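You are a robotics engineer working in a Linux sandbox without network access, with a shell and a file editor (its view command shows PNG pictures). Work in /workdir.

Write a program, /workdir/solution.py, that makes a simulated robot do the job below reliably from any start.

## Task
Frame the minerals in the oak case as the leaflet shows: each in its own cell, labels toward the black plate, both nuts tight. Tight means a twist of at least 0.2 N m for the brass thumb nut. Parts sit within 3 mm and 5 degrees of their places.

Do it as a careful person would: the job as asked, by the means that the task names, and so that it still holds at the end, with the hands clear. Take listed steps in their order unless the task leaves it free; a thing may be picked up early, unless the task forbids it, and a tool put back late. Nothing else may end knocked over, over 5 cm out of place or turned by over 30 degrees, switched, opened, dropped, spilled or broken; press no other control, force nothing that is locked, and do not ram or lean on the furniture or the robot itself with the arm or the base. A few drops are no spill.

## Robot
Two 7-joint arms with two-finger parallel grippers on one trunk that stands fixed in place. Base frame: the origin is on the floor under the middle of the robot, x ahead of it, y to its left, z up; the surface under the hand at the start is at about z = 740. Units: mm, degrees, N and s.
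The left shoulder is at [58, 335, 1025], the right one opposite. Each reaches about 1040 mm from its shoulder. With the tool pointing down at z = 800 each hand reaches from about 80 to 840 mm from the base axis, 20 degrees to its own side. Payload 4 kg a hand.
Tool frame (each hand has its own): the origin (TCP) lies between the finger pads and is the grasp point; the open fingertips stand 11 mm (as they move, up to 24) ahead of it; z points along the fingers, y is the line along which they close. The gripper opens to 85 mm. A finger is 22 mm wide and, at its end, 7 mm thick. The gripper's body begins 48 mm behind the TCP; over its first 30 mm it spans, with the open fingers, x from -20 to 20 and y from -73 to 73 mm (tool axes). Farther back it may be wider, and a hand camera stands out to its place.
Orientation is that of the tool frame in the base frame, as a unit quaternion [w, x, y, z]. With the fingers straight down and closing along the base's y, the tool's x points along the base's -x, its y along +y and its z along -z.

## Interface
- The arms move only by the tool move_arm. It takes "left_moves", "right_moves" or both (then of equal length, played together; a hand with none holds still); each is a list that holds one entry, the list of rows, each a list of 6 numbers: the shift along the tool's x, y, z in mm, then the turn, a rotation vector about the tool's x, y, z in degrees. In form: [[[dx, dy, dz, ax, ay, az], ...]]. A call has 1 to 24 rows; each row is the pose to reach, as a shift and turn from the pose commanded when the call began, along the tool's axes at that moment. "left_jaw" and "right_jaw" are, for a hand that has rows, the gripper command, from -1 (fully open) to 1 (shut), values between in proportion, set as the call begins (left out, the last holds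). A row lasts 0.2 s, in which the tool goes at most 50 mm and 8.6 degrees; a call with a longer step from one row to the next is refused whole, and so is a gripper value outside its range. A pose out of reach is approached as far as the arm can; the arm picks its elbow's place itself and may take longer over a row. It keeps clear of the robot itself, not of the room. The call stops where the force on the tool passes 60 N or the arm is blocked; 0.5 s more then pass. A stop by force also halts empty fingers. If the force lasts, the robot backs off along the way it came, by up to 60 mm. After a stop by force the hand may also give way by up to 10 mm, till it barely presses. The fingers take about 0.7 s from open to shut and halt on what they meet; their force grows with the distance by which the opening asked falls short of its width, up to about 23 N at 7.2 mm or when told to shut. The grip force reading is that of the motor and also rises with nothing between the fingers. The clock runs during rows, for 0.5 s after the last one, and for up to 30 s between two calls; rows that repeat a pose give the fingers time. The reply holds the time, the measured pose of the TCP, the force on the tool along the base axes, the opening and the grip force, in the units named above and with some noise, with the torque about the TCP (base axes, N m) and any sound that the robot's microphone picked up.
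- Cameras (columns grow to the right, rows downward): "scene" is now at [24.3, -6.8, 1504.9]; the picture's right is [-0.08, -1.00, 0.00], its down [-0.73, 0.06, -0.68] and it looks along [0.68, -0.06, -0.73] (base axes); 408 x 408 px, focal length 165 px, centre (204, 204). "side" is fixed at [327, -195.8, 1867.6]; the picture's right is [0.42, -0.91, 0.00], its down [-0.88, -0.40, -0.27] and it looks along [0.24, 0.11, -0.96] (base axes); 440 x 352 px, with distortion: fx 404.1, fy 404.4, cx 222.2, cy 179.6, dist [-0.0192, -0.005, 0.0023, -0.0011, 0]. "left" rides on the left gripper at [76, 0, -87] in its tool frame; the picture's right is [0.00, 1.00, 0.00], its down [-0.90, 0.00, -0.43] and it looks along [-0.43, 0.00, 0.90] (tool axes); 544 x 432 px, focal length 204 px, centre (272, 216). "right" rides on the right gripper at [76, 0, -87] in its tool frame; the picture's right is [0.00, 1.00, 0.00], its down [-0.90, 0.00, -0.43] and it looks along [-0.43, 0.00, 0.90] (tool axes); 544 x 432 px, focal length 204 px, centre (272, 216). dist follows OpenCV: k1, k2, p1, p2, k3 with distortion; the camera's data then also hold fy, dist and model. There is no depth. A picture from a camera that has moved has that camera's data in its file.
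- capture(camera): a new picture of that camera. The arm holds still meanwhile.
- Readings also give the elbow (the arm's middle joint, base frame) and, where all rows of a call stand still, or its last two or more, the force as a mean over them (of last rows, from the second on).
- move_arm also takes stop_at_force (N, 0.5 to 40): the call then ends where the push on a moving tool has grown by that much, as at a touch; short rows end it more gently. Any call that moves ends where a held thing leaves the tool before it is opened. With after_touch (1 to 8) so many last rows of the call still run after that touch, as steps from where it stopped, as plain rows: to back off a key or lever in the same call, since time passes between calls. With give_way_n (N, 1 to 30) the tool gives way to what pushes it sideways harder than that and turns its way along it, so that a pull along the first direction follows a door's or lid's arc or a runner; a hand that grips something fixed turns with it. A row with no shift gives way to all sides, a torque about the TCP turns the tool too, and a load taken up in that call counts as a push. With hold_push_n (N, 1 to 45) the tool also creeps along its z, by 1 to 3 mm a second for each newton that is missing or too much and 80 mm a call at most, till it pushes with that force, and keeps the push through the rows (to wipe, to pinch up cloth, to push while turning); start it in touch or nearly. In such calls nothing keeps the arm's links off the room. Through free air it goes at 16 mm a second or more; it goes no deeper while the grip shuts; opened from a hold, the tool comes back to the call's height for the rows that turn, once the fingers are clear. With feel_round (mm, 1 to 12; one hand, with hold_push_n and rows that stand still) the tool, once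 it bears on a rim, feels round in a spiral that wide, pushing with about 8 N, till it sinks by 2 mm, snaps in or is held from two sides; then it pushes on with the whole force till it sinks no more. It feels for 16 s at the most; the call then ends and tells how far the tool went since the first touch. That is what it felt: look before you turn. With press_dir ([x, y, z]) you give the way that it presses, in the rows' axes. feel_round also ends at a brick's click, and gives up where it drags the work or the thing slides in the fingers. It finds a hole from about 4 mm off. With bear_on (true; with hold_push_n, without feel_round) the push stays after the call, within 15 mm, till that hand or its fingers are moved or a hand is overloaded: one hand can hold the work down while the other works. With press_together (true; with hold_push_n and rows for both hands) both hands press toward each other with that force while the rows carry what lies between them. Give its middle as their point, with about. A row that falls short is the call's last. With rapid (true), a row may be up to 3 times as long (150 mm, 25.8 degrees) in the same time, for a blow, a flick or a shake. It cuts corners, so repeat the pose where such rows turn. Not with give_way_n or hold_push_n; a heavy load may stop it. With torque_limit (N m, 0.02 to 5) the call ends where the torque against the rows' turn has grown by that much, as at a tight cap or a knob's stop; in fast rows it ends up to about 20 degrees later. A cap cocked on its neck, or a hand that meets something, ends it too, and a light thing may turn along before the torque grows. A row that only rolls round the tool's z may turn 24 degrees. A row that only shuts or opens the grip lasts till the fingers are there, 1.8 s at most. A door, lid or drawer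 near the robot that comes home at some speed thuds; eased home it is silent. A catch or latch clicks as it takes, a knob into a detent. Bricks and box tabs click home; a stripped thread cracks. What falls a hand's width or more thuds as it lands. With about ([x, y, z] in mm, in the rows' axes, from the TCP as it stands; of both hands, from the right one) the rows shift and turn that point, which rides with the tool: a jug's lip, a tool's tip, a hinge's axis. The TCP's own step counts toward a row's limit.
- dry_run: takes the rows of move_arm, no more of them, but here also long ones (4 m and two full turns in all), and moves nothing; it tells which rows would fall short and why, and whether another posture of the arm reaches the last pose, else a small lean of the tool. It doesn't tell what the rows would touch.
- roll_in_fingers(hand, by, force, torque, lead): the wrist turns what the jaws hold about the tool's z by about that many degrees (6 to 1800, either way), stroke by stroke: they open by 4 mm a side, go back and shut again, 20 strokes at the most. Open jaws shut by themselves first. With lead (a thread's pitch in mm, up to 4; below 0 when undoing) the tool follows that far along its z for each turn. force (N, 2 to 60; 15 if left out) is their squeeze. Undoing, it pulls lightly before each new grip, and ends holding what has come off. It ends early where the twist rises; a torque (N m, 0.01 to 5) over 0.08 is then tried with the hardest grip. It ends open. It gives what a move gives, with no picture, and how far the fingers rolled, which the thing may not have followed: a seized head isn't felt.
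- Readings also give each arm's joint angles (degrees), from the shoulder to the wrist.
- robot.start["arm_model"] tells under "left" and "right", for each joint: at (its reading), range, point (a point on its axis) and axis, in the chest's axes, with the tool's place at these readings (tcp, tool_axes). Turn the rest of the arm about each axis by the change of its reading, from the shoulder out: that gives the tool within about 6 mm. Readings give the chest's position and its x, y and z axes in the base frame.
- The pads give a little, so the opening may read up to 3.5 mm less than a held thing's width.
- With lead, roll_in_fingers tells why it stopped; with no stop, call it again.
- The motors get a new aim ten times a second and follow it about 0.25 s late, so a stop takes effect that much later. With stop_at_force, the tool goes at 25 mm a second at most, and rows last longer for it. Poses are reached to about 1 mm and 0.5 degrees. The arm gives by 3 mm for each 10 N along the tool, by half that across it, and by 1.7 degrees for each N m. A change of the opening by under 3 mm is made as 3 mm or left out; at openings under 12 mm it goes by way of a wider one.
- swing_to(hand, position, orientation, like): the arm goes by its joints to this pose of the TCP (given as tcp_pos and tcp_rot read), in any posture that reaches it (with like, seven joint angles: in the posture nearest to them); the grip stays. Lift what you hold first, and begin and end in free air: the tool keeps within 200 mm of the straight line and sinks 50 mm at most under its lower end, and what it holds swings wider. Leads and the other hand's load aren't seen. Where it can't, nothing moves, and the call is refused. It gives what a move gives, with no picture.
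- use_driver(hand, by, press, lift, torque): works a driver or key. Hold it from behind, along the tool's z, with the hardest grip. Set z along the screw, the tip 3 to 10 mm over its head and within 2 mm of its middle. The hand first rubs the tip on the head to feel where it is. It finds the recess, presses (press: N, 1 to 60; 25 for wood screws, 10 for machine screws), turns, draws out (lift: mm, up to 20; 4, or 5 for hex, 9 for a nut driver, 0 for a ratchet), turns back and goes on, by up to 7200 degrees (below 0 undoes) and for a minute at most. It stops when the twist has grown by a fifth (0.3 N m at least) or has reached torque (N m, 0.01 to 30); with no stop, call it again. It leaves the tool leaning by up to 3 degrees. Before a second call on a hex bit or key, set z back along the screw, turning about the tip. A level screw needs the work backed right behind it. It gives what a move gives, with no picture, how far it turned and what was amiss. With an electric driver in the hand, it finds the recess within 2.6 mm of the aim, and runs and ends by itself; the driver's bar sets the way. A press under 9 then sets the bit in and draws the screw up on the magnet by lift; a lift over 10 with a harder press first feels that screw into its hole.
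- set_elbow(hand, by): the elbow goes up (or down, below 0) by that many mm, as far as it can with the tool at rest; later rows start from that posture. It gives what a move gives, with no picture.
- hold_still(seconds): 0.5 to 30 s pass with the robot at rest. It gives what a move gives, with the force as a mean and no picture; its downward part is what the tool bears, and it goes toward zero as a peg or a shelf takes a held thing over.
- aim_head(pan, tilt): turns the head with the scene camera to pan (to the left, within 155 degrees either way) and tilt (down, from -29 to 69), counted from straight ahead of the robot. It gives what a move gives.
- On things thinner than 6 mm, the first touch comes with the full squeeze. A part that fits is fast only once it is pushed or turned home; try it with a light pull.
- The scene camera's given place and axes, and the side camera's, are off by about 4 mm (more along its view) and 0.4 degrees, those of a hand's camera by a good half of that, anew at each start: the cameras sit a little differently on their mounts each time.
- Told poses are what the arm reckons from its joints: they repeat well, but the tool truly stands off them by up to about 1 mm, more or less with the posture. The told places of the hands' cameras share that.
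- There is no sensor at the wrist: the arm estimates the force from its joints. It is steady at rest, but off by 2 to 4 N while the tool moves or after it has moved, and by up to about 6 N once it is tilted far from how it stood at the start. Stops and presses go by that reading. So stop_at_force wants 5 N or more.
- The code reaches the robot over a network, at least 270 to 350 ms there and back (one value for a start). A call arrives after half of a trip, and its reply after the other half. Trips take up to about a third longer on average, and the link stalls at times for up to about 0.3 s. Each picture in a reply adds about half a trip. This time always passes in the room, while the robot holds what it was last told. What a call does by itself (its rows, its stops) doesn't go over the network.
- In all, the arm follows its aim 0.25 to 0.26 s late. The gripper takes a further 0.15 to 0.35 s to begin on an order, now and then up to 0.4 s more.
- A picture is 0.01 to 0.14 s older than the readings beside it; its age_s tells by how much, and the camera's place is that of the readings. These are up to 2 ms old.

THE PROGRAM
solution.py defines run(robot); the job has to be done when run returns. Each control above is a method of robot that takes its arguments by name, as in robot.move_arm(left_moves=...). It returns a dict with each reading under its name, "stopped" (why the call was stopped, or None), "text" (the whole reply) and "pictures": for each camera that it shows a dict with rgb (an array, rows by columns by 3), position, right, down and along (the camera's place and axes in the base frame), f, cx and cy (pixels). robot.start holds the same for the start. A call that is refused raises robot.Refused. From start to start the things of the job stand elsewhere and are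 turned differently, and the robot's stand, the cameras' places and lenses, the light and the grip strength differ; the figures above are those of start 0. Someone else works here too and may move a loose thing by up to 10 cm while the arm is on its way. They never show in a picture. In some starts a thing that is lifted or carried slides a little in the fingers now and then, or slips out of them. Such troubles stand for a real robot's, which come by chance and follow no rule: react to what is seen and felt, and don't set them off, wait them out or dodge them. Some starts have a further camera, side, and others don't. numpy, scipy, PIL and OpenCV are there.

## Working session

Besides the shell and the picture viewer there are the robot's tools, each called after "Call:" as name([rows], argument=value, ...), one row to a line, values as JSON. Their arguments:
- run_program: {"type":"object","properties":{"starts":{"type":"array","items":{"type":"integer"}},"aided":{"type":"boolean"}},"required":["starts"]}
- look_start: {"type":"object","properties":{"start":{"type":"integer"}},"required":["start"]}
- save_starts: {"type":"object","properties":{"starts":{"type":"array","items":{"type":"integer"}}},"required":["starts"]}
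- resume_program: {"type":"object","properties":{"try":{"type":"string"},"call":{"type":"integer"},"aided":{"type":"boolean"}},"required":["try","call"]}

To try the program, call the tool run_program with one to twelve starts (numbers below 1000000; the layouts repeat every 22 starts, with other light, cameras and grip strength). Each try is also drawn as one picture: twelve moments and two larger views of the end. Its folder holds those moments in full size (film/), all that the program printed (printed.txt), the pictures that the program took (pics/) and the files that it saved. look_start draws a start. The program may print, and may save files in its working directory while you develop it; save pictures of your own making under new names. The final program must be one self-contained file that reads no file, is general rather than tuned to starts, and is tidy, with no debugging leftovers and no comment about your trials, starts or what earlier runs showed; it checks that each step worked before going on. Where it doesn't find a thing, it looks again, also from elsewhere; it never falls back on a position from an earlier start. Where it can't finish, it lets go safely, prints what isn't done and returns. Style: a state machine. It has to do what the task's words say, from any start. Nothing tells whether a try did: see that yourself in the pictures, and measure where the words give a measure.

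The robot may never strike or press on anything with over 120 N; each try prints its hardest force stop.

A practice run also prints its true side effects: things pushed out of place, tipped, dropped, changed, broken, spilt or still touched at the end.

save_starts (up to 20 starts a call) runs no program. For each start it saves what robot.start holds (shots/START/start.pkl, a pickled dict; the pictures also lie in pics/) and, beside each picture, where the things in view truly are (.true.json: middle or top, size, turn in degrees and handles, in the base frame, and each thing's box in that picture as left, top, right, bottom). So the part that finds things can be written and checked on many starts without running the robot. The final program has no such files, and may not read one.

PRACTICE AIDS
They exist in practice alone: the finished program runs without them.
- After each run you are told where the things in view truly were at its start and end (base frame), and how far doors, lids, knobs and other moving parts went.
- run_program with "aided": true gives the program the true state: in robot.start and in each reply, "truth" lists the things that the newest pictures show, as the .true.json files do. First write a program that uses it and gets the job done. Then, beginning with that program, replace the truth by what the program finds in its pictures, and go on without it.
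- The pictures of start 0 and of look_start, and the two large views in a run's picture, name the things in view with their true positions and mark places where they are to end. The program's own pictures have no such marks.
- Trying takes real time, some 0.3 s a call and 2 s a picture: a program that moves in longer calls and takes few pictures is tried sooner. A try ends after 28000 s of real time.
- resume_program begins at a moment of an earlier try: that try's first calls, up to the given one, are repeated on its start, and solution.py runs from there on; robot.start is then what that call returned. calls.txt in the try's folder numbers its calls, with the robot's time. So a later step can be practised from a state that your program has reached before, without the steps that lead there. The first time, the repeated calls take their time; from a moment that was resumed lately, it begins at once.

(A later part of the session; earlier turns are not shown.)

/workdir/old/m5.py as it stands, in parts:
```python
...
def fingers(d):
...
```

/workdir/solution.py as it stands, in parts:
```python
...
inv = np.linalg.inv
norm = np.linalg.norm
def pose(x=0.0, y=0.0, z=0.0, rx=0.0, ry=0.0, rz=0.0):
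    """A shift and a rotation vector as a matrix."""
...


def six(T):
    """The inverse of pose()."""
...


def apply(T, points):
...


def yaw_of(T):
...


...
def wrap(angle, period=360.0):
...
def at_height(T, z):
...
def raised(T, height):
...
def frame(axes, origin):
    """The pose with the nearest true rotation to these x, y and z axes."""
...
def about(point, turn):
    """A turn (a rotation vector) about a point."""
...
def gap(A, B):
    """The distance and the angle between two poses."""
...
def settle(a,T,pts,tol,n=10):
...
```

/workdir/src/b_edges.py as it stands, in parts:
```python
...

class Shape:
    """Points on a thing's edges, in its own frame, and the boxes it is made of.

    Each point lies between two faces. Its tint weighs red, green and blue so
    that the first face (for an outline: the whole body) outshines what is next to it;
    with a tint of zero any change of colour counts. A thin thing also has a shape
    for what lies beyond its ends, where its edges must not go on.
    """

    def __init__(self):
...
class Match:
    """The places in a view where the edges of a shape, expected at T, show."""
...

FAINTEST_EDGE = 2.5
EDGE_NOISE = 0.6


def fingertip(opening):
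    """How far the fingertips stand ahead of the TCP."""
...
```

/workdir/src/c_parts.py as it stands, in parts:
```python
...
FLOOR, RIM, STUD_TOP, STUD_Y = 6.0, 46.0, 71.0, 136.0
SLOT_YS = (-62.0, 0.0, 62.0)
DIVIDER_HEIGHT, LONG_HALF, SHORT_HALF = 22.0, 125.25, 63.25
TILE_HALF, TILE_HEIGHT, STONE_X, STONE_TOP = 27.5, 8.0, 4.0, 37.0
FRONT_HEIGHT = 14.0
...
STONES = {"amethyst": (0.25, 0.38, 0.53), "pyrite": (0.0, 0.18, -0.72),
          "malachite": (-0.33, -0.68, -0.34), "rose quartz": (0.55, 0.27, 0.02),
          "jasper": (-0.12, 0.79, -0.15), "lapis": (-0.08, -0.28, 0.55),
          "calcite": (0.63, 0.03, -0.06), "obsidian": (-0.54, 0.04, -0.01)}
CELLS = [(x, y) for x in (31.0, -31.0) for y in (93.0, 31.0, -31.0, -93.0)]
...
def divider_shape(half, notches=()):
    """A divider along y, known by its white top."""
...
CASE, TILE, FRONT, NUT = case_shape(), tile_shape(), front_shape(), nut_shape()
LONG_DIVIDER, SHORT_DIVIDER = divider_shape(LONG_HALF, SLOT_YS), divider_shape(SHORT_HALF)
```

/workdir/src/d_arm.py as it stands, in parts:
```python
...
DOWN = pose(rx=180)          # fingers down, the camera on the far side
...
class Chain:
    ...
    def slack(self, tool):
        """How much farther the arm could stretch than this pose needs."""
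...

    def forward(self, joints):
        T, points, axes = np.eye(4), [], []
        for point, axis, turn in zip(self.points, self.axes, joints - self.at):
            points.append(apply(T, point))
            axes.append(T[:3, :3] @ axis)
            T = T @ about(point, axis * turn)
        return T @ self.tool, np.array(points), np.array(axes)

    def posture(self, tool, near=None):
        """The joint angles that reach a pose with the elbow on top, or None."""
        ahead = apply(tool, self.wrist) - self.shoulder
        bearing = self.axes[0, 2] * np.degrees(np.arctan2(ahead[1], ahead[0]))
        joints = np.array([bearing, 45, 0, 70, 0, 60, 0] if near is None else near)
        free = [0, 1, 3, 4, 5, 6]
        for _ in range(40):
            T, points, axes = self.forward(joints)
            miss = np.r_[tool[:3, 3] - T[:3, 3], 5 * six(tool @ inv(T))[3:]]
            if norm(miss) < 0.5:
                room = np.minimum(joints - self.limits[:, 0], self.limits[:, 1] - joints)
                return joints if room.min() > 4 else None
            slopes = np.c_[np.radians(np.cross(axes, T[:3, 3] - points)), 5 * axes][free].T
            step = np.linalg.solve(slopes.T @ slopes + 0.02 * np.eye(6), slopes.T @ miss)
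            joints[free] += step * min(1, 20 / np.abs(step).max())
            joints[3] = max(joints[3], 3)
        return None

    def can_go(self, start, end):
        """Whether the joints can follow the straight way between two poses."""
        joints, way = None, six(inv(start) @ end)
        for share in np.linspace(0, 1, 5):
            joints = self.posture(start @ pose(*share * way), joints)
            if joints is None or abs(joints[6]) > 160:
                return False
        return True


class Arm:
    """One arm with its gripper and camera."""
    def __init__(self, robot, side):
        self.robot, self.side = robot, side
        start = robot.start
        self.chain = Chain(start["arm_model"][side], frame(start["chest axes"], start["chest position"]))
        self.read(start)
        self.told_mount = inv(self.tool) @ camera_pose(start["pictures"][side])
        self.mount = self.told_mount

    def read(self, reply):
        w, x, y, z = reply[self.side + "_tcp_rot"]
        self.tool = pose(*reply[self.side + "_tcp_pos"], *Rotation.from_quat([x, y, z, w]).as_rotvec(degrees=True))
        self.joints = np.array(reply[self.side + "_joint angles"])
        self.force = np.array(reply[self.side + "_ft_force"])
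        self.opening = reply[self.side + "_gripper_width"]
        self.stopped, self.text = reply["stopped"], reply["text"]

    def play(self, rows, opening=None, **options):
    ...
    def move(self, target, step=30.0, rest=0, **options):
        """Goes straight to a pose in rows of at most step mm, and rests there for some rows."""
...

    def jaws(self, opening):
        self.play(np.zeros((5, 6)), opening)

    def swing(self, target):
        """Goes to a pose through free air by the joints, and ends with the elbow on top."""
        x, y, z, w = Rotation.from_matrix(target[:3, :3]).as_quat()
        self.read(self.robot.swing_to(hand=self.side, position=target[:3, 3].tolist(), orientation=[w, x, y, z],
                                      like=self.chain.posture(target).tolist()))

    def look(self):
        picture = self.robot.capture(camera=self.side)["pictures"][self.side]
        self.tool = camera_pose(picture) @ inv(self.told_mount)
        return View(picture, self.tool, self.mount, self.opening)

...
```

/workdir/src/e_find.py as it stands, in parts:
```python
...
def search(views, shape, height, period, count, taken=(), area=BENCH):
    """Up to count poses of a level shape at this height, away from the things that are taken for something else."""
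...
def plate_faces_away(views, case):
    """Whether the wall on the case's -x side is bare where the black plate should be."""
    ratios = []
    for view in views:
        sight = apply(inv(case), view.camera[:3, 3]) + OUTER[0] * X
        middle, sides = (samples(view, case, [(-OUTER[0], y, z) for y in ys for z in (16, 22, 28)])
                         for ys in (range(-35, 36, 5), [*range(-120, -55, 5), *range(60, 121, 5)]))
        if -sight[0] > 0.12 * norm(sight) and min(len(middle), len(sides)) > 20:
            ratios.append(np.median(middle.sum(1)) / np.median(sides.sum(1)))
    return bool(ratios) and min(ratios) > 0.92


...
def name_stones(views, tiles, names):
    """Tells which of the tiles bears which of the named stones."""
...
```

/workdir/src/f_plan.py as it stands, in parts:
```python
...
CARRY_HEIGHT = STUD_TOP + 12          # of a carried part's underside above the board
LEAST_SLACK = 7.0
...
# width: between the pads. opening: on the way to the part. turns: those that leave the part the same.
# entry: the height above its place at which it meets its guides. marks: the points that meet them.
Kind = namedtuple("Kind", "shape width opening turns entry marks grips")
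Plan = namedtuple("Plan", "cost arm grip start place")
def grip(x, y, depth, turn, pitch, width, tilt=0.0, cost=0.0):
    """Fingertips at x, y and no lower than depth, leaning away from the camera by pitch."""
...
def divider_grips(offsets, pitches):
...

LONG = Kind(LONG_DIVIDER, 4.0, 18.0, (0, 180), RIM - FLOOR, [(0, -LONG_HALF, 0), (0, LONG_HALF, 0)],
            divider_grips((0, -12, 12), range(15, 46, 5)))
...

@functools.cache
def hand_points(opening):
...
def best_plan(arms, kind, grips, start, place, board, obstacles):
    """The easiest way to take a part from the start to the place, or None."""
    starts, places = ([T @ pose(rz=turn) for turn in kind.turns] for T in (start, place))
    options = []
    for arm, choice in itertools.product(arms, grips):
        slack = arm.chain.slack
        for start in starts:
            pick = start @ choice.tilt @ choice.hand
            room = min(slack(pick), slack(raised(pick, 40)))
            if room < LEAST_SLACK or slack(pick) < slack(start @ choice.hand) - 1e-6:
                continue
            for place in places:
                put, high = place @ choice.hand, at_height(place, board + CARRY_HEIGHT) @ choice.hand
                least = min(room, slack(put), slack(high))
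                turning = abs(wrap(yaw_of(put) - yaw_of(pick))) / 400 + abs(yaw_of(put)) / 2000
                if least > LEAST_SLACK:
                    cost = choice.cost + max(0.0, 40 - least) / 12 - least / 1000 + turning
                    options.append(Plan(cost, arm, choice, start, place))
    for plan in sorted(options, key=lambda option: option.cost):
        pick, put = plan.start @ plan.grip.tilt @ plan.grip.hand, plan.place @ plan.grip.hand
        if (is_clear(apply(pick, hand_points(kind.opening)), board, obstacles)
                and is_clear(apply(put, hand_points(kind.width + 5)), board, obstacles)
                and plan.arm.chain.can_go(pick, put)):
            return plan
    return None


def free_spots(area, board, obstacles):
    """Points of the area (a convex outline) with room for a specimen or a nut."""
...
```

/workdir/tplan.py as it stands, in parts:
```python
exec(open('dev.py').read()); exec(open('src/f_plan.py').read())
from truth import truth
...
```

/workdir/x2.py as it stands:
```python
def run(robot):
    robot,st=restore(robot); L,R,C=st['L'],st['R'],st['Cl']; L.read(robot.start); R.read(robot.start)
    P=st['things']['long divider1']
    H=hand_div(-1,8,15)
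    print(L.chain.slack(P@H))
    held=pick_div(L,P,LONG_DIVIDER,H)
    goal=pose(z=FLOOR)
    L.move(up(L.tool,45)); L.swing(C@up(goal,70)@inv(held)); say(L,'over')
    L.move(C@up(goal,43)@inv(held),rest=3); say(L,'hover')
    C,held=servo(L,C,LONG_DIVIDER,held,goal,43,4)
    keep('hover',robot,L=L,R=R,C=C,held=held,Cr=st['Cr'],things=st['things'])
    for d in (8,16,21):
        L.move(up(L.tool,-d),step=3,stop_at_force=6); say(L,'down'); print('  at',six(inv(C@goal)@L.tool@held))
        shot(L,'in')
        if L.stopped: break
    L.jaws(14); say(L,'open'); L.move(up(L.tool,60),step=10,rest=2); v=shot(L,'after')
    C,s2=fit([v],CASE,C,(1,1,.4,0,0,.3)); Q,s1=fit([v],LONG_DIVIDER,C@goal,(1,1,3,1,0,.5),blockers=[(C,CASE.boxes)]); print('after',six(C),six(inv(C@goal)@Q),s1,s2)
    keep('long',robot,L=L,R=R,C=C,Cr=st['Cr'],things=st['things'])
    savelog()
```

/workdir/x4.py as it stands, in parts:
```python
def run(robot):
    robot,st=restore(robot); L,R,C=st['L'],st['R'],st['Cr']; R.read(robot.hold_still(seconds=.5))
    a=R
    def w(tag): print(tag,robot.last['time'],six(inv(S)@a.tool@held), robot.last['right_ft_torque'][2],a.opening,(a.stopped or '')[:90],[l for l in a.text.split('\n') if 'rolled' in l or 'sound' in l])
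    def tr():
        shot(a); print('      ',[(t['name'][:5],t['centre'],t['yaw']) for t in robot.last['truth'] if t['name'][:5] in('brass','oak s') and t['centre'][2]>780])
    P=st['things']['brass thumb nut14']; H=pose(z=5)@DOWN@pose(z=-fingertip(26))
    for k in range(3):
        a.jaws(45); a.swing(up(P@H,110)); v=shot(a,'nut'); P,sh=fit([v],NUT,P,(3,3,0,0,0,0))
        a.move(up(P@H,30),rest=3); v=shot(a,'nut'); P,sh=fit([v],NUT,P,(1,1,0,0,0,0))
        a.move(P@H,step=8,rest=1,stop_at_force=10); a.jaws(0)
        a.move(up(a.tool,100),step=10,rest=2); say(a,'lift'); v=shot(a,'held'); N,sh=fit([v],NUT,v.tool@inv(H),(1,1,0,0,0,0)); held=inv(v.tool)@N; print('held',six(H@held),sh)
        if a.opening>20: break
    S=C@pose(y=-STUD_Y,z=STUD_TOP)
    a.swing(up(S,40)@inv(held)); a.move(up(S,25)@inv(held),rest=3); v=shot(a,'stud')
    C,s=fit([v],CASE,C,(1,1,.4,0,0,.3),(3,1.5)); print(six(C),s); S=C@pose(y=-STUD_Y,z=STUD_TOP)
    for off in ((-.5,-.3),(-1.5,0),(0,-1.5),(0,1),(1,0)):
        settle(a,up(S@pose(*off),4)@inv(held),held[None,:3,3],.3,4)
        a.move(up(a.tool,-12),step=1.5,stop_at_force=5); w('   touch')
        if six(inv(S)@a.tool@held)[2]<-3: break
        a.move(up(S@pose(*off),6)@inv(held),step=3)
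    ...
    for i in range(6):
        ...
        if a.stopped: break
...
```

View /workdir/v/a.png

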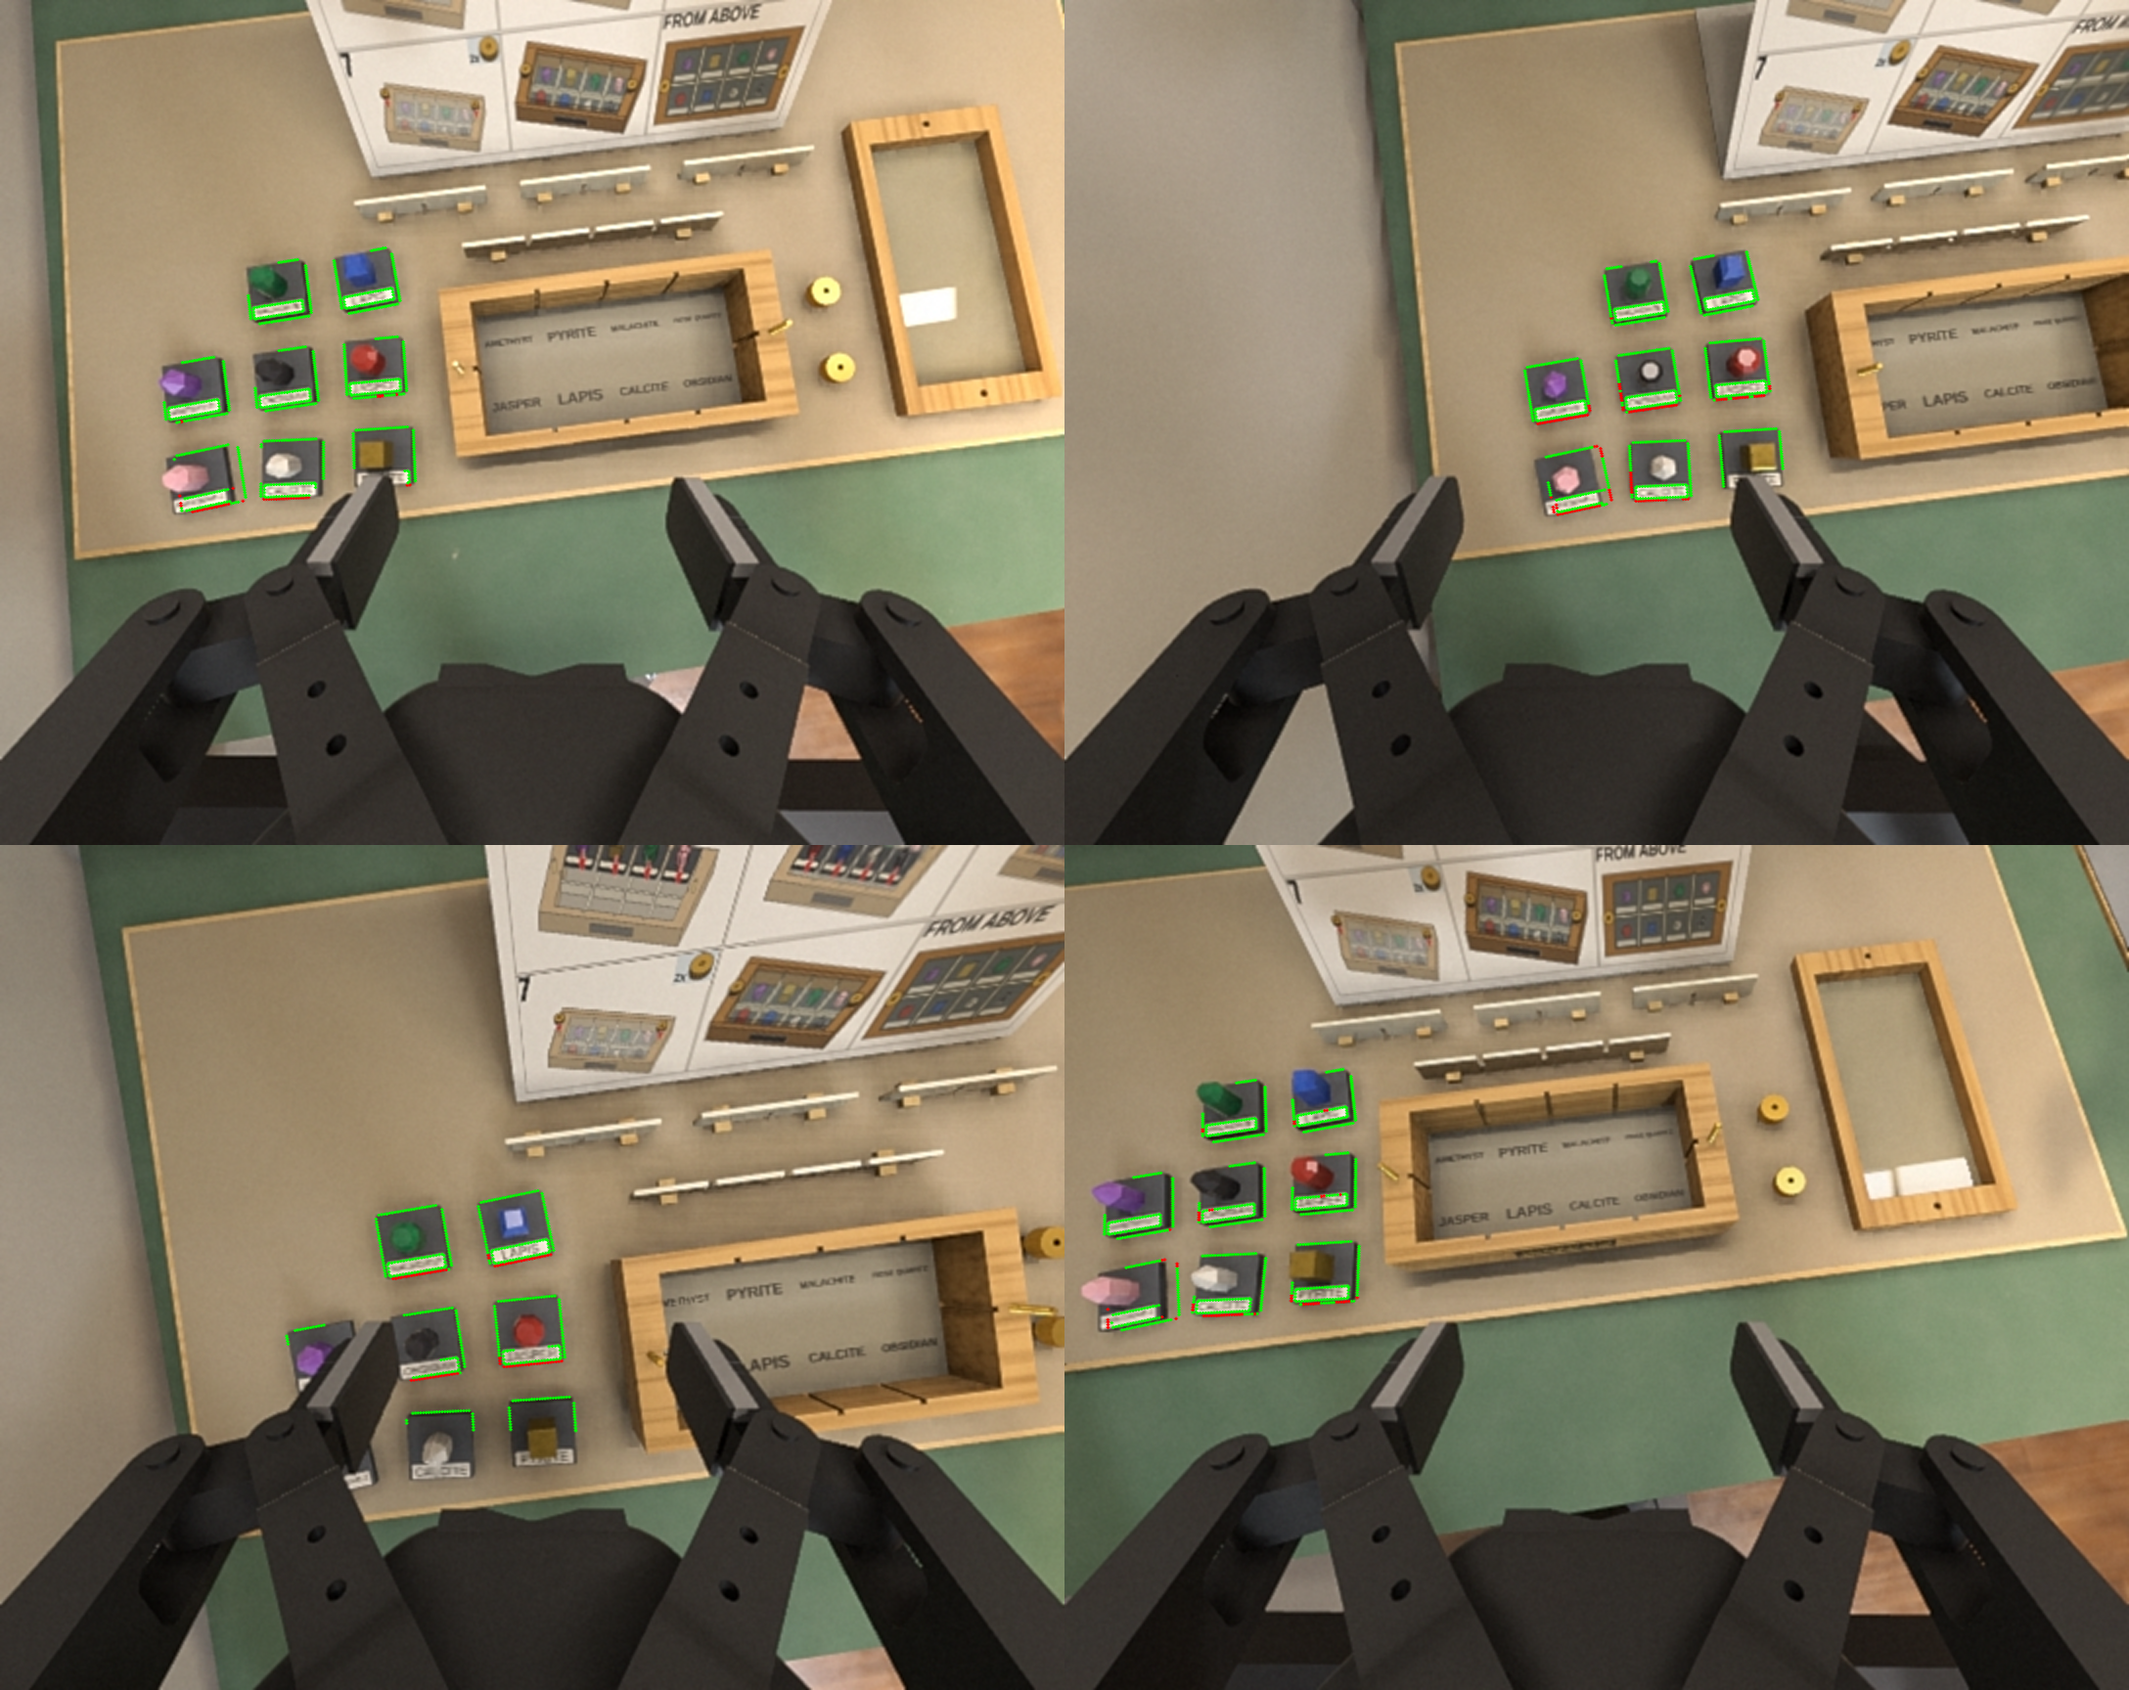

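```bash
cd /workdir; python - <<'EOF'
s=open('src/b_edges.py').read()
s=s.replace('''FAINTEST_EDGE = 2.5
EDGE_NOISE = 0.6


''','''def best_fit(views, shape, T, spread, nudges, blockers=()):
    """The best of the fits that begin at T and at T changed by each of the nudges, either way."""
    starts = [T, *(T @ pose(*sign * np.asarray(nudge)) for nudge in nudges for sign in (1, -1))]
    fits = [fit(views, shape, start, spread, blockers=blockers) for start in starts]
    best = max(fits, key=lambda result: result[1])
    return best if best[1] > fits[0][1] + 0.03 else fits[0]


''')
s=s.replace('''class Shape:
''','''FAINTEST_EDGE = 2.5          # the least change of brightness across an edge
EDGE_NOISE = 0.6             # pixels


class Shape:
''',1)
open('src/b_edges.py','w').write(s)

s=open('src/d_arm.py').read()
s=s.replace('''    def forward(self, joints):''','''    def within_reach(self, tool, slack=15.0):
        """The pose, drawn in toward the shoulder if it is too far out."""
        inward = (self.shoulder - apply(tool, self.wrist)) * (1, 1, 0)
        return pose(*inward / norm(inward) * 1.1 * max(0.0, slack - self.slack(tool))) @ tool

    def forward(self, joints):''')
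s=s.replace('''        for share in np.linspace(0, 1, 5):
            joints = self.posture(start @ pose(*share * way), joints)
            if joints is None or abs(joints[6]) > 160:
                return False
        return True
''','''        for share in np.linspace(0, 1, 9):
            joints = self.posture(start @ pose(*share * way), joints)
            if joints is None or abs(joints[5]) < 15:
                return False
        return True
''')
s=s.replace('''                return joints if room.min() > 4 else None''','''                return joints if room.min() > 4 and room[6] > 15 else None''')
s=s.replace('''    def jaws(self, opening):''','''    def settle(self, target, marks, tolerance):
        """Comes down on a pose anew, with a shake against the joints' friction, till the marks stand over their places."""
        up = target[:3, :3].T @ Z
        lift, shake = np.r_[3 * up, 0, 0, 0], np.r_[0, 0, 0, 1.2 * up]
        for attempt in range(10):
            way = six(inv(self.tool) @ target) * (0.6 if attempt else 1.0)
            self.play([way + lift + shake] * 2 + [way + lift] * 2 + [way] * 4)
            if norm((apply(self.tool, marks) - apply(target, marks))[:, :2], axis=1).max() < tolerance:
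                return

    def jaws(self, opening):''')
s=s.replace('''        x, y, z, w = Rotation.from_matrix(target[:3, :3]).as_quat()
        self.read(self.robot.swing_to(hand=self.side, position=target[:3, 3].tolist(), orientation=[w, x, y, z],
                                      like=self.chain.posture(target).tolist()))
''','''        x, y, z, w = Rotation.from_matrix(target[:3, :3]).as_quat()
        joints = self.chain.posture(target)
        like = {} if joints is None else {"like": joints.tolist()}
        self.read(self.robot.swing_to(hand=self.side, position=target[:3, 3].tolist(), orientation=[w, x, y, z], **like))

    def roll(self, by, torque):
        self.read(self.robot.roll_in_fingers(hand=self.side, by=by, force=15, torque=torque, lead=1.0))
''')
s=s.replace('''        self.robot, self.side = robot, side
''','''        self.robot, self.side, self.sign = robot, side, 1 if side == "left" else -1
''')
s=s.replace('''        self.mount = self.told_mount
''','''        self.mount, self.calibrated = self.told_mount, False
''')
s=s.replace('''        self.stopped, self.text = reply["stopped"], reply["text"]
''','''        self.stopped = reply["stopped"]
''')
s=s.replace('''        self.joints = np.array(reply[self.side + "_joint angles"])
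        self.force = np.array(reply[self.side + "_ft_force"])
''','')
open('src/d_arm.py','w').write(s)

s=open('src/f_plan.py').read()
s=s.replace('''                and plan.arm.chain.can_go(pick, put)):''','''                and all(plan.arm.chain.posture(tool) is not None for tool in (pick, put))):''')
s=s.replace('''# entry: the height above its place at which it meets its guides. marks: the points that meet them.
Kind = namedtuple("Kind", "shape width opening turns entry marks grips")''','''# guides: the heights above its place at which it meets something narrow. marks: the points that meet it,
# and aim: how near their places they must be. play: how far it may shift and turn in the fingers.
Kind = namedtuple("Kind", "shape width opening turns guides marks aim play grips")''')
a=s.index('LONG = Kind'); b=s.index('@functools.cache')
s=s[:a]+'''LONG = Kind(LONG_DIVIDER, 4.0, 18.0, (0, 180), (RIM - FLOOR,),
            [(0, -LONG_HALF, 0), (0, LONG_HALF, 0)], 0.4, (0.7, 2, 2, 2, 0.3, 0.5),
            divider_grips((0, -12, 12), range(15, 46, 5)))
SHORT = Kind(SHORT_DIVIDER, 4.0, 18.0, (0, 180), (RIM - FLOOR, DIVIDER_HEIGHT),
             [(0, -SHORT_HALF, 0), (0, SHORT_HALF, 0)], 0.35, (0.7, 2, 2, 2, 0.3, 0.5),
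             divider_grips((-34, -26, -18, 18, 26, 34), range(-30, 51, 5)))
SPECIMEN = Kind(TILE, 23.0, 38.0, (0,), (RIM - FLOOR, DIVIDER_HEIGHT),
                [(-TILE_HALF, -TILE_HALF, 0), (TILE_HALF, TILE_HALF, 0)], 0.5, (2, 2, 0.7, 2, 2, 5),
                [grip(STONE_X, 0, TILE_HEIGHT + 4, turn, pitch, 22, cost=turn / 90)
                 for turn in (0, 180) for pitch in range(-30, 41, 5)])
GLAZED = Kind(FRONT, 14.0, 30.0, (0, 180), (STUD_TOP - RIM,),
              [(0, -STUD_Y, 0), (0, STUD_Y, 0)], 0.55, (1, 1, 1, 2, 2, 0.5),
              [grip(x, 0, 5, 90, pitch, 14) for x in (-67, 67) for pitch in range(20, 41, 5)])
THUMB_NUT = Kind(NUT, 26.0, 44.0, range(0, 360, 45), (STUD_TOP - RIM - FRONT_HEIGHT,),
                 [(0, 0, 0)], 0.3, (1, 1, 0, 0, 0, 0),
                 [grip(0, 0, 4.5, 0, pitch, 26) for pitch in range(0, 41, 10)])


'''+s[b:]
open('src/f_plan.py','w').write(s)
EOF
cat > src/g_job.py <<'EOF'
# ----------------------------------------------------------------------------
# The job: each state is a method that returns the next state
# ----------------------------------------------------------------------------

BOARD = 749.0                # the work board's top, till the cameras have measured it
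LOOKOUTS = ((470, 110, 1020, 30), (470, 400, 1020, 30), (600, 260, 980, 25), (380, 0, 1000, 35))
LOOKOUT_SHIFTS = ((0, 0, 0), (-40, 50, -30), (40, -50, -40), (-60, -30, 20))
TRAVEL = 125.0               # how far above its grip a hand swings about
MOST_TRIES = 7
SIDEWAYS = ((7, 0, 0, 0, 0, 0), (0, 7, 0, 0, 0, 0))


class Stuck(Exception):
    """The job can't go on."""


class Slipped(Exception):
    """The part has left the fingers."""


class Part:
    def __init__(self, name, kind, goal):
        self.name, self.kind = name, kind
        self.goal = goal         # its place in the case's frame
        self.pose = None         # where it lies while it is loose
        self.done, self.tries = False, 0


def parts_in_order():
    return [Part("long divider", LONG, pose(z=FLOOR)),
            *(Part("short divider", SHORT, pose(y=y, z=FLOOR, rz=90)) for y in SLOT_YS),
            *(Part(name, SPECIMEN, pose(*cell, FLOOR)) for name, cell in zip(STONES, CELLS)),
            Part("glazed front", GLAZED, pose(z=RIM)),
            *(Part("thumb nut", THUMB_NUT, pose(y=y, z=RIM + FRONT_HEIGHT)) for y in (STUD_Y, -STUD_Y))]


class Job:
    def __init__(self, robot):
        self.robot = robot
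        self.arms = [Arm(robot, "right"), Arm(robot, "left")]
        self.parts = parts_in_order()
        self.board, self.case = BOARD, None
        self.surveys, self.misses = 0, 0
        self.views = []          # of the last survey, each with the arm that took it
        self.feet = []           # the stands that the dividers came in
        self.area = None         # the part of the board that is known to bear things
        self.part = self.plan = self.arm = None
        self.seat = None         # where the part in hand goes, in the case's frame
        self.aside = False       # whether it is only set down for the other hand
        self.held = None         # its pose in the tool frame
        self.aims = 0

    def run(self):
        state = self.survey
        while state:
            try:
                state = state()
            except Slipped:
                state = self.recover
            except (Stuck, self.robot.Refused) as trouble:
                print("Stopped:", trouble)
                state = self.report if state == self.withdraw else self.withdraw

    # ---- Finding things ----

    def survey(self):
        """Looks over the bench with both hands and finds the case."""
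        shift = pose(*LOOKOUT_SHIFTS[self.surveys % len(LOOKOUT_SHIFTS)])
        self.surveys += 1
        self.views = []
        for arm in self.arms:
            self.use(arm)
            for x, y, z, pitch in LOOKOUTS:
                arm.swing(shift @ pose(x, arm.sign * y, z, ry=-pitch) @ DOWN)
                self.views.append((arm, arm.look()))
        if not self.search_case([view for _, view in self.views]):
            return self.look_again("the case")
        return self.find_parts if all(arm.calibrated for arm in self.arms) else self.calibrate

    def calibrate(self):
        """Measures how each hand's camera sits, on the case's rim."""
        seen = []
        for arm in self.arms[::-1]:
            self.use(arm)
            views = []
            for yaw, lean in ((0, 0), (80, 0), (80, 25), (0, 30), (-80, 25), (-80, 0)):
                arm.swing(self.over_case(arm, yaw, lean))
                views.append(arm.look())
            case, mount, share = calibrate(views, arm.told_mount, CASE, self.case)
            if share < 0.7:
                return self.look_again("the case's rim")
            self.case, arm.mount, arm.calibrated = case, mount, True
            self.board = case[2, 3]
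            seen += views
        for arm, view in self.views:
            view.camera = view.tool @ arm.mount
        if plate_faces_away(seen + [view for _, view in self.views], self.case):
            self.case = self.case @ pose(rz=180)
        return self.find_parts

    def find_parts(self):
        """Finds the parts that still lie loose."""
        views, taken = [view for _, view in self.views], [(self.case, CASE)]
        for kind, period in ((GLAZED, 180), (LONG, 180), (SHORT, 180), (SPECIMEN, 360), (THUMB_NUT, 1)):
            parts = [part for part in self.parts if part.kind is kind and not part.done]
            if not parts:
                continue
            poses = search(views, kind.shape, self.board, period, len(parts), taken)
            taken += [(T, kind.shape) for T in poses]
            if kind is SPECIMEN:
                named = name_stones(views, poses, [part.name for part in parts])
                poses = [named.get(part.name) for part in parts]
            else:
                poses.sort(key=lambda T: (inv(self.case) @ T)[int(kind is SHORT), 3])
            for part, T in itertools.zip_longest(parts, poses):
                part.pose = T
        if self.area is None:
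            self.area = cv2.convexHull(np.float32([T[:2, 3] for T, _ in taken]))[:, 0]
            self.feet = [(T, FEET[shape]) for T, shape in taken if shape in FEET]
        return self.choose

    def look_again(self, what):
        self.misses += 1
        if self.misses > len(LOOKOUT_SHIFTS):
            raise Stuck(f"can't find {what}")
        return self.survey

    # ---- Taking a part ----

    def choose(self):
        """Picks the next part, and the hand and grip for it."""
        part = self.part = next((part for part in self.parts if not part.done), None)
        if part is None:
            return self.withdraw
        if part.pose is None:
            return self.look_again("the " + part.name)
        part.tries += 1
        if part.tries > MOST_TRIES:
            raise Stuck(f"the {part.name} won't go in")
        obstacles = self.obstacles()
        plan = self.plan_to_case(part.pose, obstacles)
        self.aside = plan is None
        self.plan = plan or self.plan_to_other_hand(obstacles)
        self.seat = inv(self.case) @ self.plan.place
        self.use(self.plan.arm)
        return self.approach

    def approach(self):
        """Looks at the part from above, and again from just over it."""
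        arm, part, kind = self.arm, self.part, self.part.kind
        turn = inv(part.pose) @ self.plan.start
        others = self.obstacles()
        arm.swing(arm.chain.within_reach(raised(self.pick(), TRAVEL)))
        arm.jaws(kind.opening)
        yaw = 3 * (kind is not THUMB_NUT)
        part.pose, share = best_fit([arm.look()], kind.shape, part.pose, (3, 3, 0, 0, 0, yaw), SIDEWAYS, others)
        if share < 0.6:
            return self.survey
        self.plan = self.plan._replace(start=part.pose @ turn)
        arm.move(arm.chain.within_reach(raised(self.pick(), 40), LEAST_SLACK / 2), rest=2)
        part.pose, share = fit([arm.look()], kind.shape, part.pose, (1, 1, 0, 0, 0, yaw / 4), (3, 1.5), others)
        if share < 0.5:
            self.rise()
            return self.survey
        self.plan = self.plan._replace(start=part.pose @ turn)
        return self.grasp

    def grasp(self):
        arm, kind, pick = self.arm, self.part.kind, self.pick()
        arm.move(pick, step=8, rest=1, stop_at_force=10)
        short = arm.tool[2, 3] - pick[2, 3]
        if short < 3:
            arm.jaws(0)
            if abs(arm.opening - kind.width) < 0.5 + kind.width / 3:
                self.held = inv(self.plan.grip.hand) @ pose(z=pick[2, 3] - arm.tool[2, 3])
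                return self.carry
            arm.jaws(kind.opening)
        self.rise()
        return self.choose

    def carry(self):
        """Lifts the part and takes it over its place."""
        arm = self.arm
        self.shift(raised(arm.tool, 25), step=5)
        self.shift(arm.chain.within_reach(self.holding_at(CARRY_HEIGHT), LEAST_SLACK / 2), step=15)
        self.bring_over()
        self.aims = 0
        return self.set_aside if self.aside else self.align

    def recover(self):
        """After a slip: gets the hand out of the way and looks for the part."""
        print(f"The {self.part.name} slipped out of the fingers.")
        self.held = None
        self.rise()
        return self.survey

    # ---- Putting a part in ----

    def align(self):
        """Measures the part in the fingers and the case in one picture, and sets the one just over the other."""
        arm, kind = self.arm, self.part.kind
        self.aims += 1
        if self.aims > 5:
            raise Stuck(f"the {self.part.name} won't go in")
        self.see_both()
        self.shift(self.over_seat(kind.guides[0] + 5), step=15, rest=2)
        if kind is GLAZED:
            self.see_part()
        else:
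            self.see_both(close=True)
        if kind is THUMB_NUT:
            return self.start_nut
        arm.settle(self.over_seat(kind.guides[0] + 4), apply(self.held, kind.marks), kind.aim)
        return self.insert

    def insert(self):
        """Lowers the part past each of its guides, and onto its seat."""
        for height in (*(guide - 6 for guide in self.part.kind.guides), 0):
            if not self.lower(height):
                self.shift(raised(self.arm.tool, self.part.kind.guides[0] + 12 - self.heights().min()), step=5)
                self.bring_over()
                return self.align
        return self.release

    def start_nut(self):
        """Tries the nut on the stud, farther and farther round the aim, till it sinks over the stud's tip."""
        arm, top = self.arm, THUMB_NUT.guides[0]
        rings = [(radius, turn + 20 * radius) for radius in (1.5, 3) for turn in (0, 180, 60, 240, 120, 300)]
        for radius, turn in [(0, 0), *rings]:
            aim = pose(*apply(pose(rz=turn), radius * X)) @ self.over_seat(top + 4)
            arm.settle(aim, apply(self.held, THUMB_NUT.marks), THUMB_NUT.aim)
            self.shift(raised(arm.tool, -12), step=1.5, stop_at_force=5)
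            if self.heights()[0] < top - 2.5:
                return self.tighten
            self.shift(raised(aim, 2), step=3)
        self.bring_over()
        return self.align

    def tighten(self):
        """Runs the nut down till the twist rises, then firms it up."""
        arm = self.arm
        self.held = None
        for _ in range(5):
            arm.roll(1800, torque=0.25)
            if arm.stopped:
                break
        arm.roll(45, torque=0.32)
        self.rise()
        return self.verify

    def set_aside(self):
        """Sets the part down where the other hand can take it."""
        self.see_part()
        self.shift(self.over_seat(10), step=15)
        self.shift(self.over_seat(-2), step=3, stop_at_force=6)
        return self.release

    def release(self):
        self.held = None
        self.arm.jaws(self.arm.opening + 9)
        self.rise()
        if self.aside:
            self.part.pose = self.case @ self.seat
            return self.choose
        return self.verify

    def verify(self):
        """Checks from above that the part sits in its place."""
        arm, part = self.arm, self.part
        view = arm.look()
        if part.kind is not GLAZED:
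            self.refit_case(view, [])
        seat = self.case @ part.goal
        seen, share = fit([view], part.kind.shape, seat, (2, 2, 1, 0, 0, 2 * (part.kind is not THUMB_NUT)), blockers=self.obstacles())
        distance, angle = gap(seat, seen)
        part.done = True
        self.misses = 0
        return self.choose

    # ---- Ending ----

    def withdraw(self):
        """Sets down what a hand still holds, and takes both hands away."""
        if self.held is not None:
            self.held, held = None, self.held
            start = self.plan.start @ inv(held)
            self.rise()
            self.arm.swing(self.arm.chain.within_reach(raised(start, TRAVEL)))
            self.arm.move(raised(start, 30))
            self.arm.move(raised(start, -2), step=3, stop_at_force=6)
            self.arm.jaws(self.part.kind.opening)
        if self.arm:
            self.rise()
        self.use(None)
        return self.report

    def report(self):
        left = [part.name for part in self.parts if not part.done]
        print("Not done: " + ", ".join(left) if left else "The case is filled and closed, and both nuts are tight.")

    # ---- Planning ----

    def obstacles(self):
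        """Everything but the part in hand."""
        poses = [(self.case @ part.goal if part.done else part.pose, part.kind.shape.boxes)
                 for part in self.parts if part is not self.part]
        return [(self.case, CASE.boxes), *(entry for entry in poses if entry[0] is not None)]

    def plan_to_case(self, start, obstacles):
        kind = self.part.kind
        grips = kind.grips[:1] if kind is THUMB_NUT else kind.grips
        return best_plan(self.arms, kind, grips, start, self.case @ self.part.goal, self.board, obstacles)

    def plan_to_other_hand(self, obstacles):
        """The best way to a free spot from which the part can be taken to the case."""
        kind, options = self.part.kind, []
        if kind is SPECIMEN or kind is THUMB_NUT:
            for x, y in free_spots(self.area, self.board, obstacles + self.feet):
                spot = pose(x, y, self.board, rz=yaw_of(self.case))
                second = self.plan_to_case(spot, obstacles)
                first = second and best_plan(self.arms, kind, kind.grips, self.part.pose, spot, self.board, obstacles)
                if first:
                    options.append(first._replace(cost=first.cost + second.cost))
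        if not options:
            raise Stuck(f"no hand can bring the {self.part.name} to its place")
        return min(options, key=lambda plan: plan.cost)

    def pick(self):
        return self.plan.start @ self.plan.grip.tilt @ self.plan.grip.hand

    def over_case(self, arm, yaw, lean):
        """A pose that looks down on the case, leaning toward the shoulder as much more as the arm needs."""
        axis = np.cross(self.case[:3, 3] - arm.chain.shoulder, Z)
        upright = pose(*self.case[:3, 3], rz=wrap(yaw_of(self.case), 180) + yaw) @ pose(-45, 0, RIM + 115) @ DOWN
        for more in range(0, 45, 3):
            tool = about(apply(self.case, RIM * Z), axis / norm(axis) * (lean + more)) @ upright
            if arm.chain.slack(tool) > 20 and arm.chain.posture(tool) is not None:
                break
        return tool

    def over_seat(self, height):
        """The tool's pose that holds the part so high over its seat."""
        return raised(self.case @ self.seat, height) @ inv(self.held)

    def holding_at(self, height):
        """The tool's pose straight up from here that holds the part so high over the board."""
        return raised(self.arm.tool, self.board + height - (self.arm.tool @ self.held)[2, 3])

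    def heights(self):
        """How high the held part's marks stand over their seats."""
        return apply(inv(self.case @ self.seat) @ self.arm.tool @ self.held, self.part.kind.marks)[:, 2]

    # ---- Moving ----

    def use(self, arm):
        """Takes the other hand out of this one's way."""
        for other in self.arms:
            rest = pose(350, other.sign * 380, 1030) @ DOWN
            if other is not arm and gap(other.tool, rest)[0] > 10:
                other.swing(rest)
        self.arm = arm

    def rise(self):
        """Goes straight up to where the hand may swing."""
        arm = self.arm
        lack = self.board + TRAVEL + 35 - arm.tool[2, 3]
        if lack > 60:
            arm.move(raised(arm.tool, 30), step=8)
            lack -= 30
        if lack > 0:
            arm.move(arm.chain.within_reach(raised(arm.tool, lack)), rest=2)

    def shift(self, target, **options):
        """Moves the held part and checks that it is still there."""
        self.arm.move(target, **options)
        self.check_grip()

    def check_grip(self):
        if self.arm.opening < self.part.kind.width / 2:
            raise Slipped

    def bring_over(self):
        """Takes the held part to where the camera sees its place past it."""
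        arm = self.arm
        height = max(self.part.kind.guides[0] + 45, CARRY_HEIGHT - self.seat[2, 3])
        target = arm.chain.within_reach(self.over_seat(height), LEAST_SLACK)
        if not arm.chain.can_go(arm.tool, target):
            self.shift(arm.chain.within_reach(self.holding_at(CARRY_HEIGHT + 50)))
            arm.swing(arm.chain.within_reach(raised(target, 50)))
            self.check_grip()
        self.shift(target, step=25, rest=2)

    def lower(self, height):
        """Lowers the part gently to a height over its seat, and works it in where it catches."""
        arm = self.arm
        for attempt in range(3):
            if attempt:
                self.wiggle()
            self.shift(raised(arm.tool, height - 1.5 - self.heights().mean()), step=3, stop_at_force=6)
            self.see_part()
            if self.heights().max() < height + 2.5:
                return True
        return False

    def wiggle(self):
        phases = np.arange(1, 25) * np.pi / 12
        steps = [pose(1.5 * np.sin(3 * a), 1.2 * np.sin(4 * a), -1 - a / 4, rz=0.6 * np.sin(2 * a)) for a in phases]
        self.arm.play([six(self.held @ step @ inv(self.held)) for step in steps])
        self.check_grip()

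    # ---- Measuring ----

    def landmark(self):
        """What shows where the case is, and its height in the case's frame."""
        closed = any(part.done and part.kind is GLAZED for part in self.parts)
        return (FRONT, RIM) if closed else (CASE, 0.0)

    def search_case(self, views, area=BENCH):
        shape, height = self.landmark()
        found = search(views, shape, self.board + height, 180, 1, area=area)
        if found:
            facing = 0.0 if self.case is None else yaw_of(self.case)
            self.case = pose(*found[0][:2, 3], self.board, rz=facing + wrap(yaw_of(found[0]) - facing, 180))
        return bool(found)

    def refit_case(self, view, blockers, spread=(1.5, 1.5, 0.4, 0, 0, 0.4), reaches=(5, 3, 1.5)):
        shape, height = self.landmark()
        seen, share = fit([view], shape, raised(at_height(self.case, self.board), height), spread, reaches, blockers)
        if share > 0.55:
            self.case = raised(seen, -height)
        return share > 0.55

    def see_part(self):
        """Measures how the part lies in the fingers."""
        view, kind = self.arm.look(), self.part.kind
        seen, share = fit([view], kind.shape, view.tool @ self.held, kind.play, (8, 5, 3, 1.5), self.obstacles())
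        if share > 0.3:
            self.held = inv(view.tool) @ seen
        return view

    def see_both(self, close=False):
        view = self.see_part()
        blockers = [(view.tool @ self.held, self.part.kind.shape.boxes)]
        if close:
            self.refit_case(view, blockers, (1, 1, 0.4, 0, 0, 0.3), (3, 1.5))
        elif not self.refit_case(view, blockers):
            raise Stuck("can't find the case")


def run(robot):
    Job(robot).run()
EOF
python - <<'EOF'
s=open('/workdir/src/c_parts.py').read()
s=s.replace('''divider_shape(SHORT_HALF)
''','''divider_shape(SHORT_HALF)
FEET = {LONG_DIVIDER: [((-18, -100, 0), (18, 100, 7))], SHORT_DIVIDER: [((-18, -50, 0), (18, 50, 7))]}
''')
open('/workdir/src/c_parts.py','w').write(s)
EOF
cat > devlog.py <<'EOF'


# ---- development logging ----
import pickle, time, traceback, sys, base64
np.set_printoptions(suppress=True, precision=2, linewidth=220)
PICS=[]; _F=open('log.txt','w'); _T0=time.time()
def log(*a): print(*a,file=_F,flush=True)
class Spy:
    def __init__(s, robot, n=0): s.r=robot; s.start=robot.start; s.Refused=robot.Refused; s.n=n; s.last=robot.start
    def __getattr__(s, name):
        f=getattr(s.r,name)
        def g(**kw):
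            try: rep=f(**kw)
            except s.Refused as e: log('  REFUSED',name,e,{k:v for k,v in kw.items() if 'moves' not in k}); raise
            s.n+=1; s.last=rep
            if name!='capture':
                side=kw.get('hand') or ('left' if 'left_moves' in kw else 'right'); fr=sys._getframe(1); who=[]
                while fr and len(who)<3:
                    if fr.f_code.co_name not in('play','move','shift','run','state','traced'): who.append(fr.f_code.co_name)
                    if fr.f_code.co_name=='traced': break
                    fr=fr.f_back
                w,x,y,z=rep[side+'_tcp_rot']; rot=(Rotation.from_quat([x,y,z,w])*Rotation.from_matrix(DOWN[:3,:3])).as_rotvec(degrees=True)
                extra=[l[:110] for l in rep['text'].split('\n') if l.startswith(('sound','fingers rolled')) or l.split(':')[0] not in rep]
                log(f'  #{s.n}','<'.join(who),side[0],rep['time'],np.array(rep[side+'_tcp_pos']),rot.round(1),'F',np.array(rep[side+'_ft_force']),'w',rep[side+'_gripper_width'],rep[side+'_finger_force'],np.array(rep[side+'_joint angles']).round().astype(int),(rep['stopped'] or '')[:110],extra or '')
            return rep
        return g
_look=Arm.look
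def look(a):
    v=_look(a); v.id=len(PICS)
    PICS.append(dict(tag=JOB.tag,side=a.side,rgb=v.rgb.astype(np.uint8),tool=v.tool,mount=a.mount,w=a.opening,n=a.robot.n,fits=[],truth=a.robot.last.get('truth'),f=v.f))
    return v
Arm.look=look
NAMES={id(globals()[n]):n for n in('CASE','TILE','FRONT','NUT','LONG_DIVIDER','SHORT_DIVIDER')}
_fit=fit
def fit(views,shape,T,spread,reaches=(5,3,1.5),blockers=()):
    Q,sh=_fit(views,shape,T,spread,reaches,blockers); who=sys._getframe(1).f_code.co_name
    if who not in('search','<listcomp>','best_fit'): note(who,views,shape,T,Q,sh,blockers)
    return Q,sh
_best=best_fit
def best_fit(views,shape,T,spread,nudges,blockers=()):
    Q,sh=_best(views,shape,T,spread,nudges,blockers); note('best',views,shape,T,Q,sh,blockers); return Q,sh
def note(who,views,shape,T,Q,sh,blockers):
    v=views[-1]; PICS[v.id]['fits'].append((NAMES[id(shape)],T,Q,sh,list(blockers),who)); more=''
    if JOB.held is not None and shape is JOB.part.kind.shape: more=f'inhand {six(JOB.plan.grip.hand@inv(v.tool)@Q)} seat {six(inv(JOB.case@JOB.seat)@Q)}'
    else: more=f'at {six(Q)[[0,1,2,5]]}'
    log(f'    pic{v.id} {who} {NAMES[id(shape)]} share {sh:.2f} n {Match(v,shape,Q,1.5,blockers).expected} d {six(inv(T)@Q)} {more}')
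_cal=calibrate
def calibrate(views,told,shape,T):
    r=_cal(views,told,shape,T); log('    cal',six(r[0]),six(inv(told)@r[1]),round(r[2],2)); return r
def trace(name):
    f=getattr(Job,name)
    def traced(self):
        self.tag=f'{name} {self.part.name if self.part else ""}'; log(f'{self.tag} [{time.time()-_T0:.0f}s]')
        if name=='choose': keep(self)
        r=f(self)
        if name=='choose' and r==self.approach:
            H=self.plan.grip.hand; log(f'  PLAN {self.part.name} {self.arm.side} aside {self.aside} cost {self.plan.cost:.1f} tip {apply(H,(0,0,fingertip(self.part.kind.width)))} pitch {np.degrees(np.arcsin(H[2,0])):.0f} tilt {six(self.plan.grip.tilt)[4]:.0f} yaw pick {yaw_of(self.pick()):.0f} put {yaw_of(self.plan.place@H):.0f} slack {self.arm.chain.slack(self.pick()):.0f} {self.arm.chain.slack(self.plan.place@H):.0f}')
        if name=='find_parts': log('  case',six(self.case)[[0,1,2,5]],*[f'\n    {p.name} {None if p.pose is None else six(p.pose)[[0,1,5]]}' for p in self.parts if not p.done])
        return r
    traced.__name__=name; setattr(Job,name,traced)
for _n in STATES: trace(_n)
def keep(j):
    st=dict(n=j.robot.n,board=j.board,case=j.case,feet=j.feet,area=j.area,mounts=[(a.told_mount,a.mount,a.chain.__dict__) for a in j.arms],parts=[(p.pose,p.done) for p in j.parts])
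    KEPT[j.robot.n]=st
KEPT={}
def run(robot):
    global JOB
    st=pickle.loads(base64.b64decode(STATE)) if STATE else None
    robot=Spy(robot,st['n'] if st else 0)
    if st:
        now=robot.hold_still(seconds=.5) if 0 else robot.r.hold_still(seconds=.5); robot.n+=1
        robot.start={**st['start'],**{k:v for k,v in now.items() if k not in('pictures','chest axes','chest position')}}
    JOB=Job(robot); JOB.tag=''
    if st:
        for a,(t,m,c) in zip(JOB.arms,st['mounts']): a.told_mount,a.mount,a.calibrated=t,m,True; a.chain.__dict__.update(c)
        JOB.board,JOB.case,JOB.feet,JOB.area=st['board'],st['case'],st['feet'],st['area']
        for p,(P,d) in zip(JOB.parts,st['parts']): p.pose,p.done=P,d
        first=JOB.survey
        def once(): del JOB.survey; return JOB.choose
        JOB.survey=once
    if STOP:
        choose=JOB.choose
        JOB.choose=lambda: JOB.withdraw if sum(p.done for p in JOB.parts)>=STOP else choose()
    try: JOB.run()
    except Exception: log(traceback.format_exc()); print(traceback.format_exc()[-1500:])
    finally:
        for p in PICS: p['rgb']=cv2.imencode('.png',p['rgb'])[1]
        pickle.dump(PICS,open('log.pkl','wb'))
        s0={k:v for k,v in robot.start.items() if k in('arm_model','chest axes','chest position')}
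        s0['pictures']={k:{q:w for q,w in v.items() if q!='rgb'} for k,v in robot.start['pictures'].items()}
        pickle.dump((s0,KEPT),open('kept.pkl','wb'))
        print(f'calls {robot.n}, pictures {len(PICS)}, {time.time()-_T0:.0f} s real, tries',[p.tries for p in JOB.parts],'surveys',JOB.surveys)
EOF
cat > build.py <<'EOF'
"""build.py [final] [stop=N] [from=RUNDIR:CALL]"""
import sys,glob,re,pickle,base64
opt=dict(a.split('=') if '=' in a else (a,1) for a in sys.argv[1:])
s=''.join(open(f).read() for f in sorted(glob.glob('src/*.py')))
if 'final' not in opt:
    states='survey calibrate find_parts choose approach grasp carry recover align insert start_nut tighten set_aside release verify withdraw'.split()
    states+=[x for x in re.findall(r'return self\.(\w+)$',s,re.M) if x not in states and f'def {x}(self):' in s and x!='report']
    st=None
    if 'from' in opt:
        d,n=opt['from'].split(':'); s0,K=pickle.load(open(d+'/kept.pkl','rb')); st=base64.b64encode(pickle.dumps({**K[int(n)],'start':s0}))
    s+=f'\nSTATES={sorted(set(states))}\nSTOP={opt.get("stop",0)}\nSTATE={st!r}\n'+open('devlog.py').read()
compile(s,'s','exec'); open('solution.py','w').write(s); print(len(s.split('\n')),'lines')
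EOF
python build.py stop=12; python -c "
import solution" ; rm -f log.txt
```

```text
1295 lines
```

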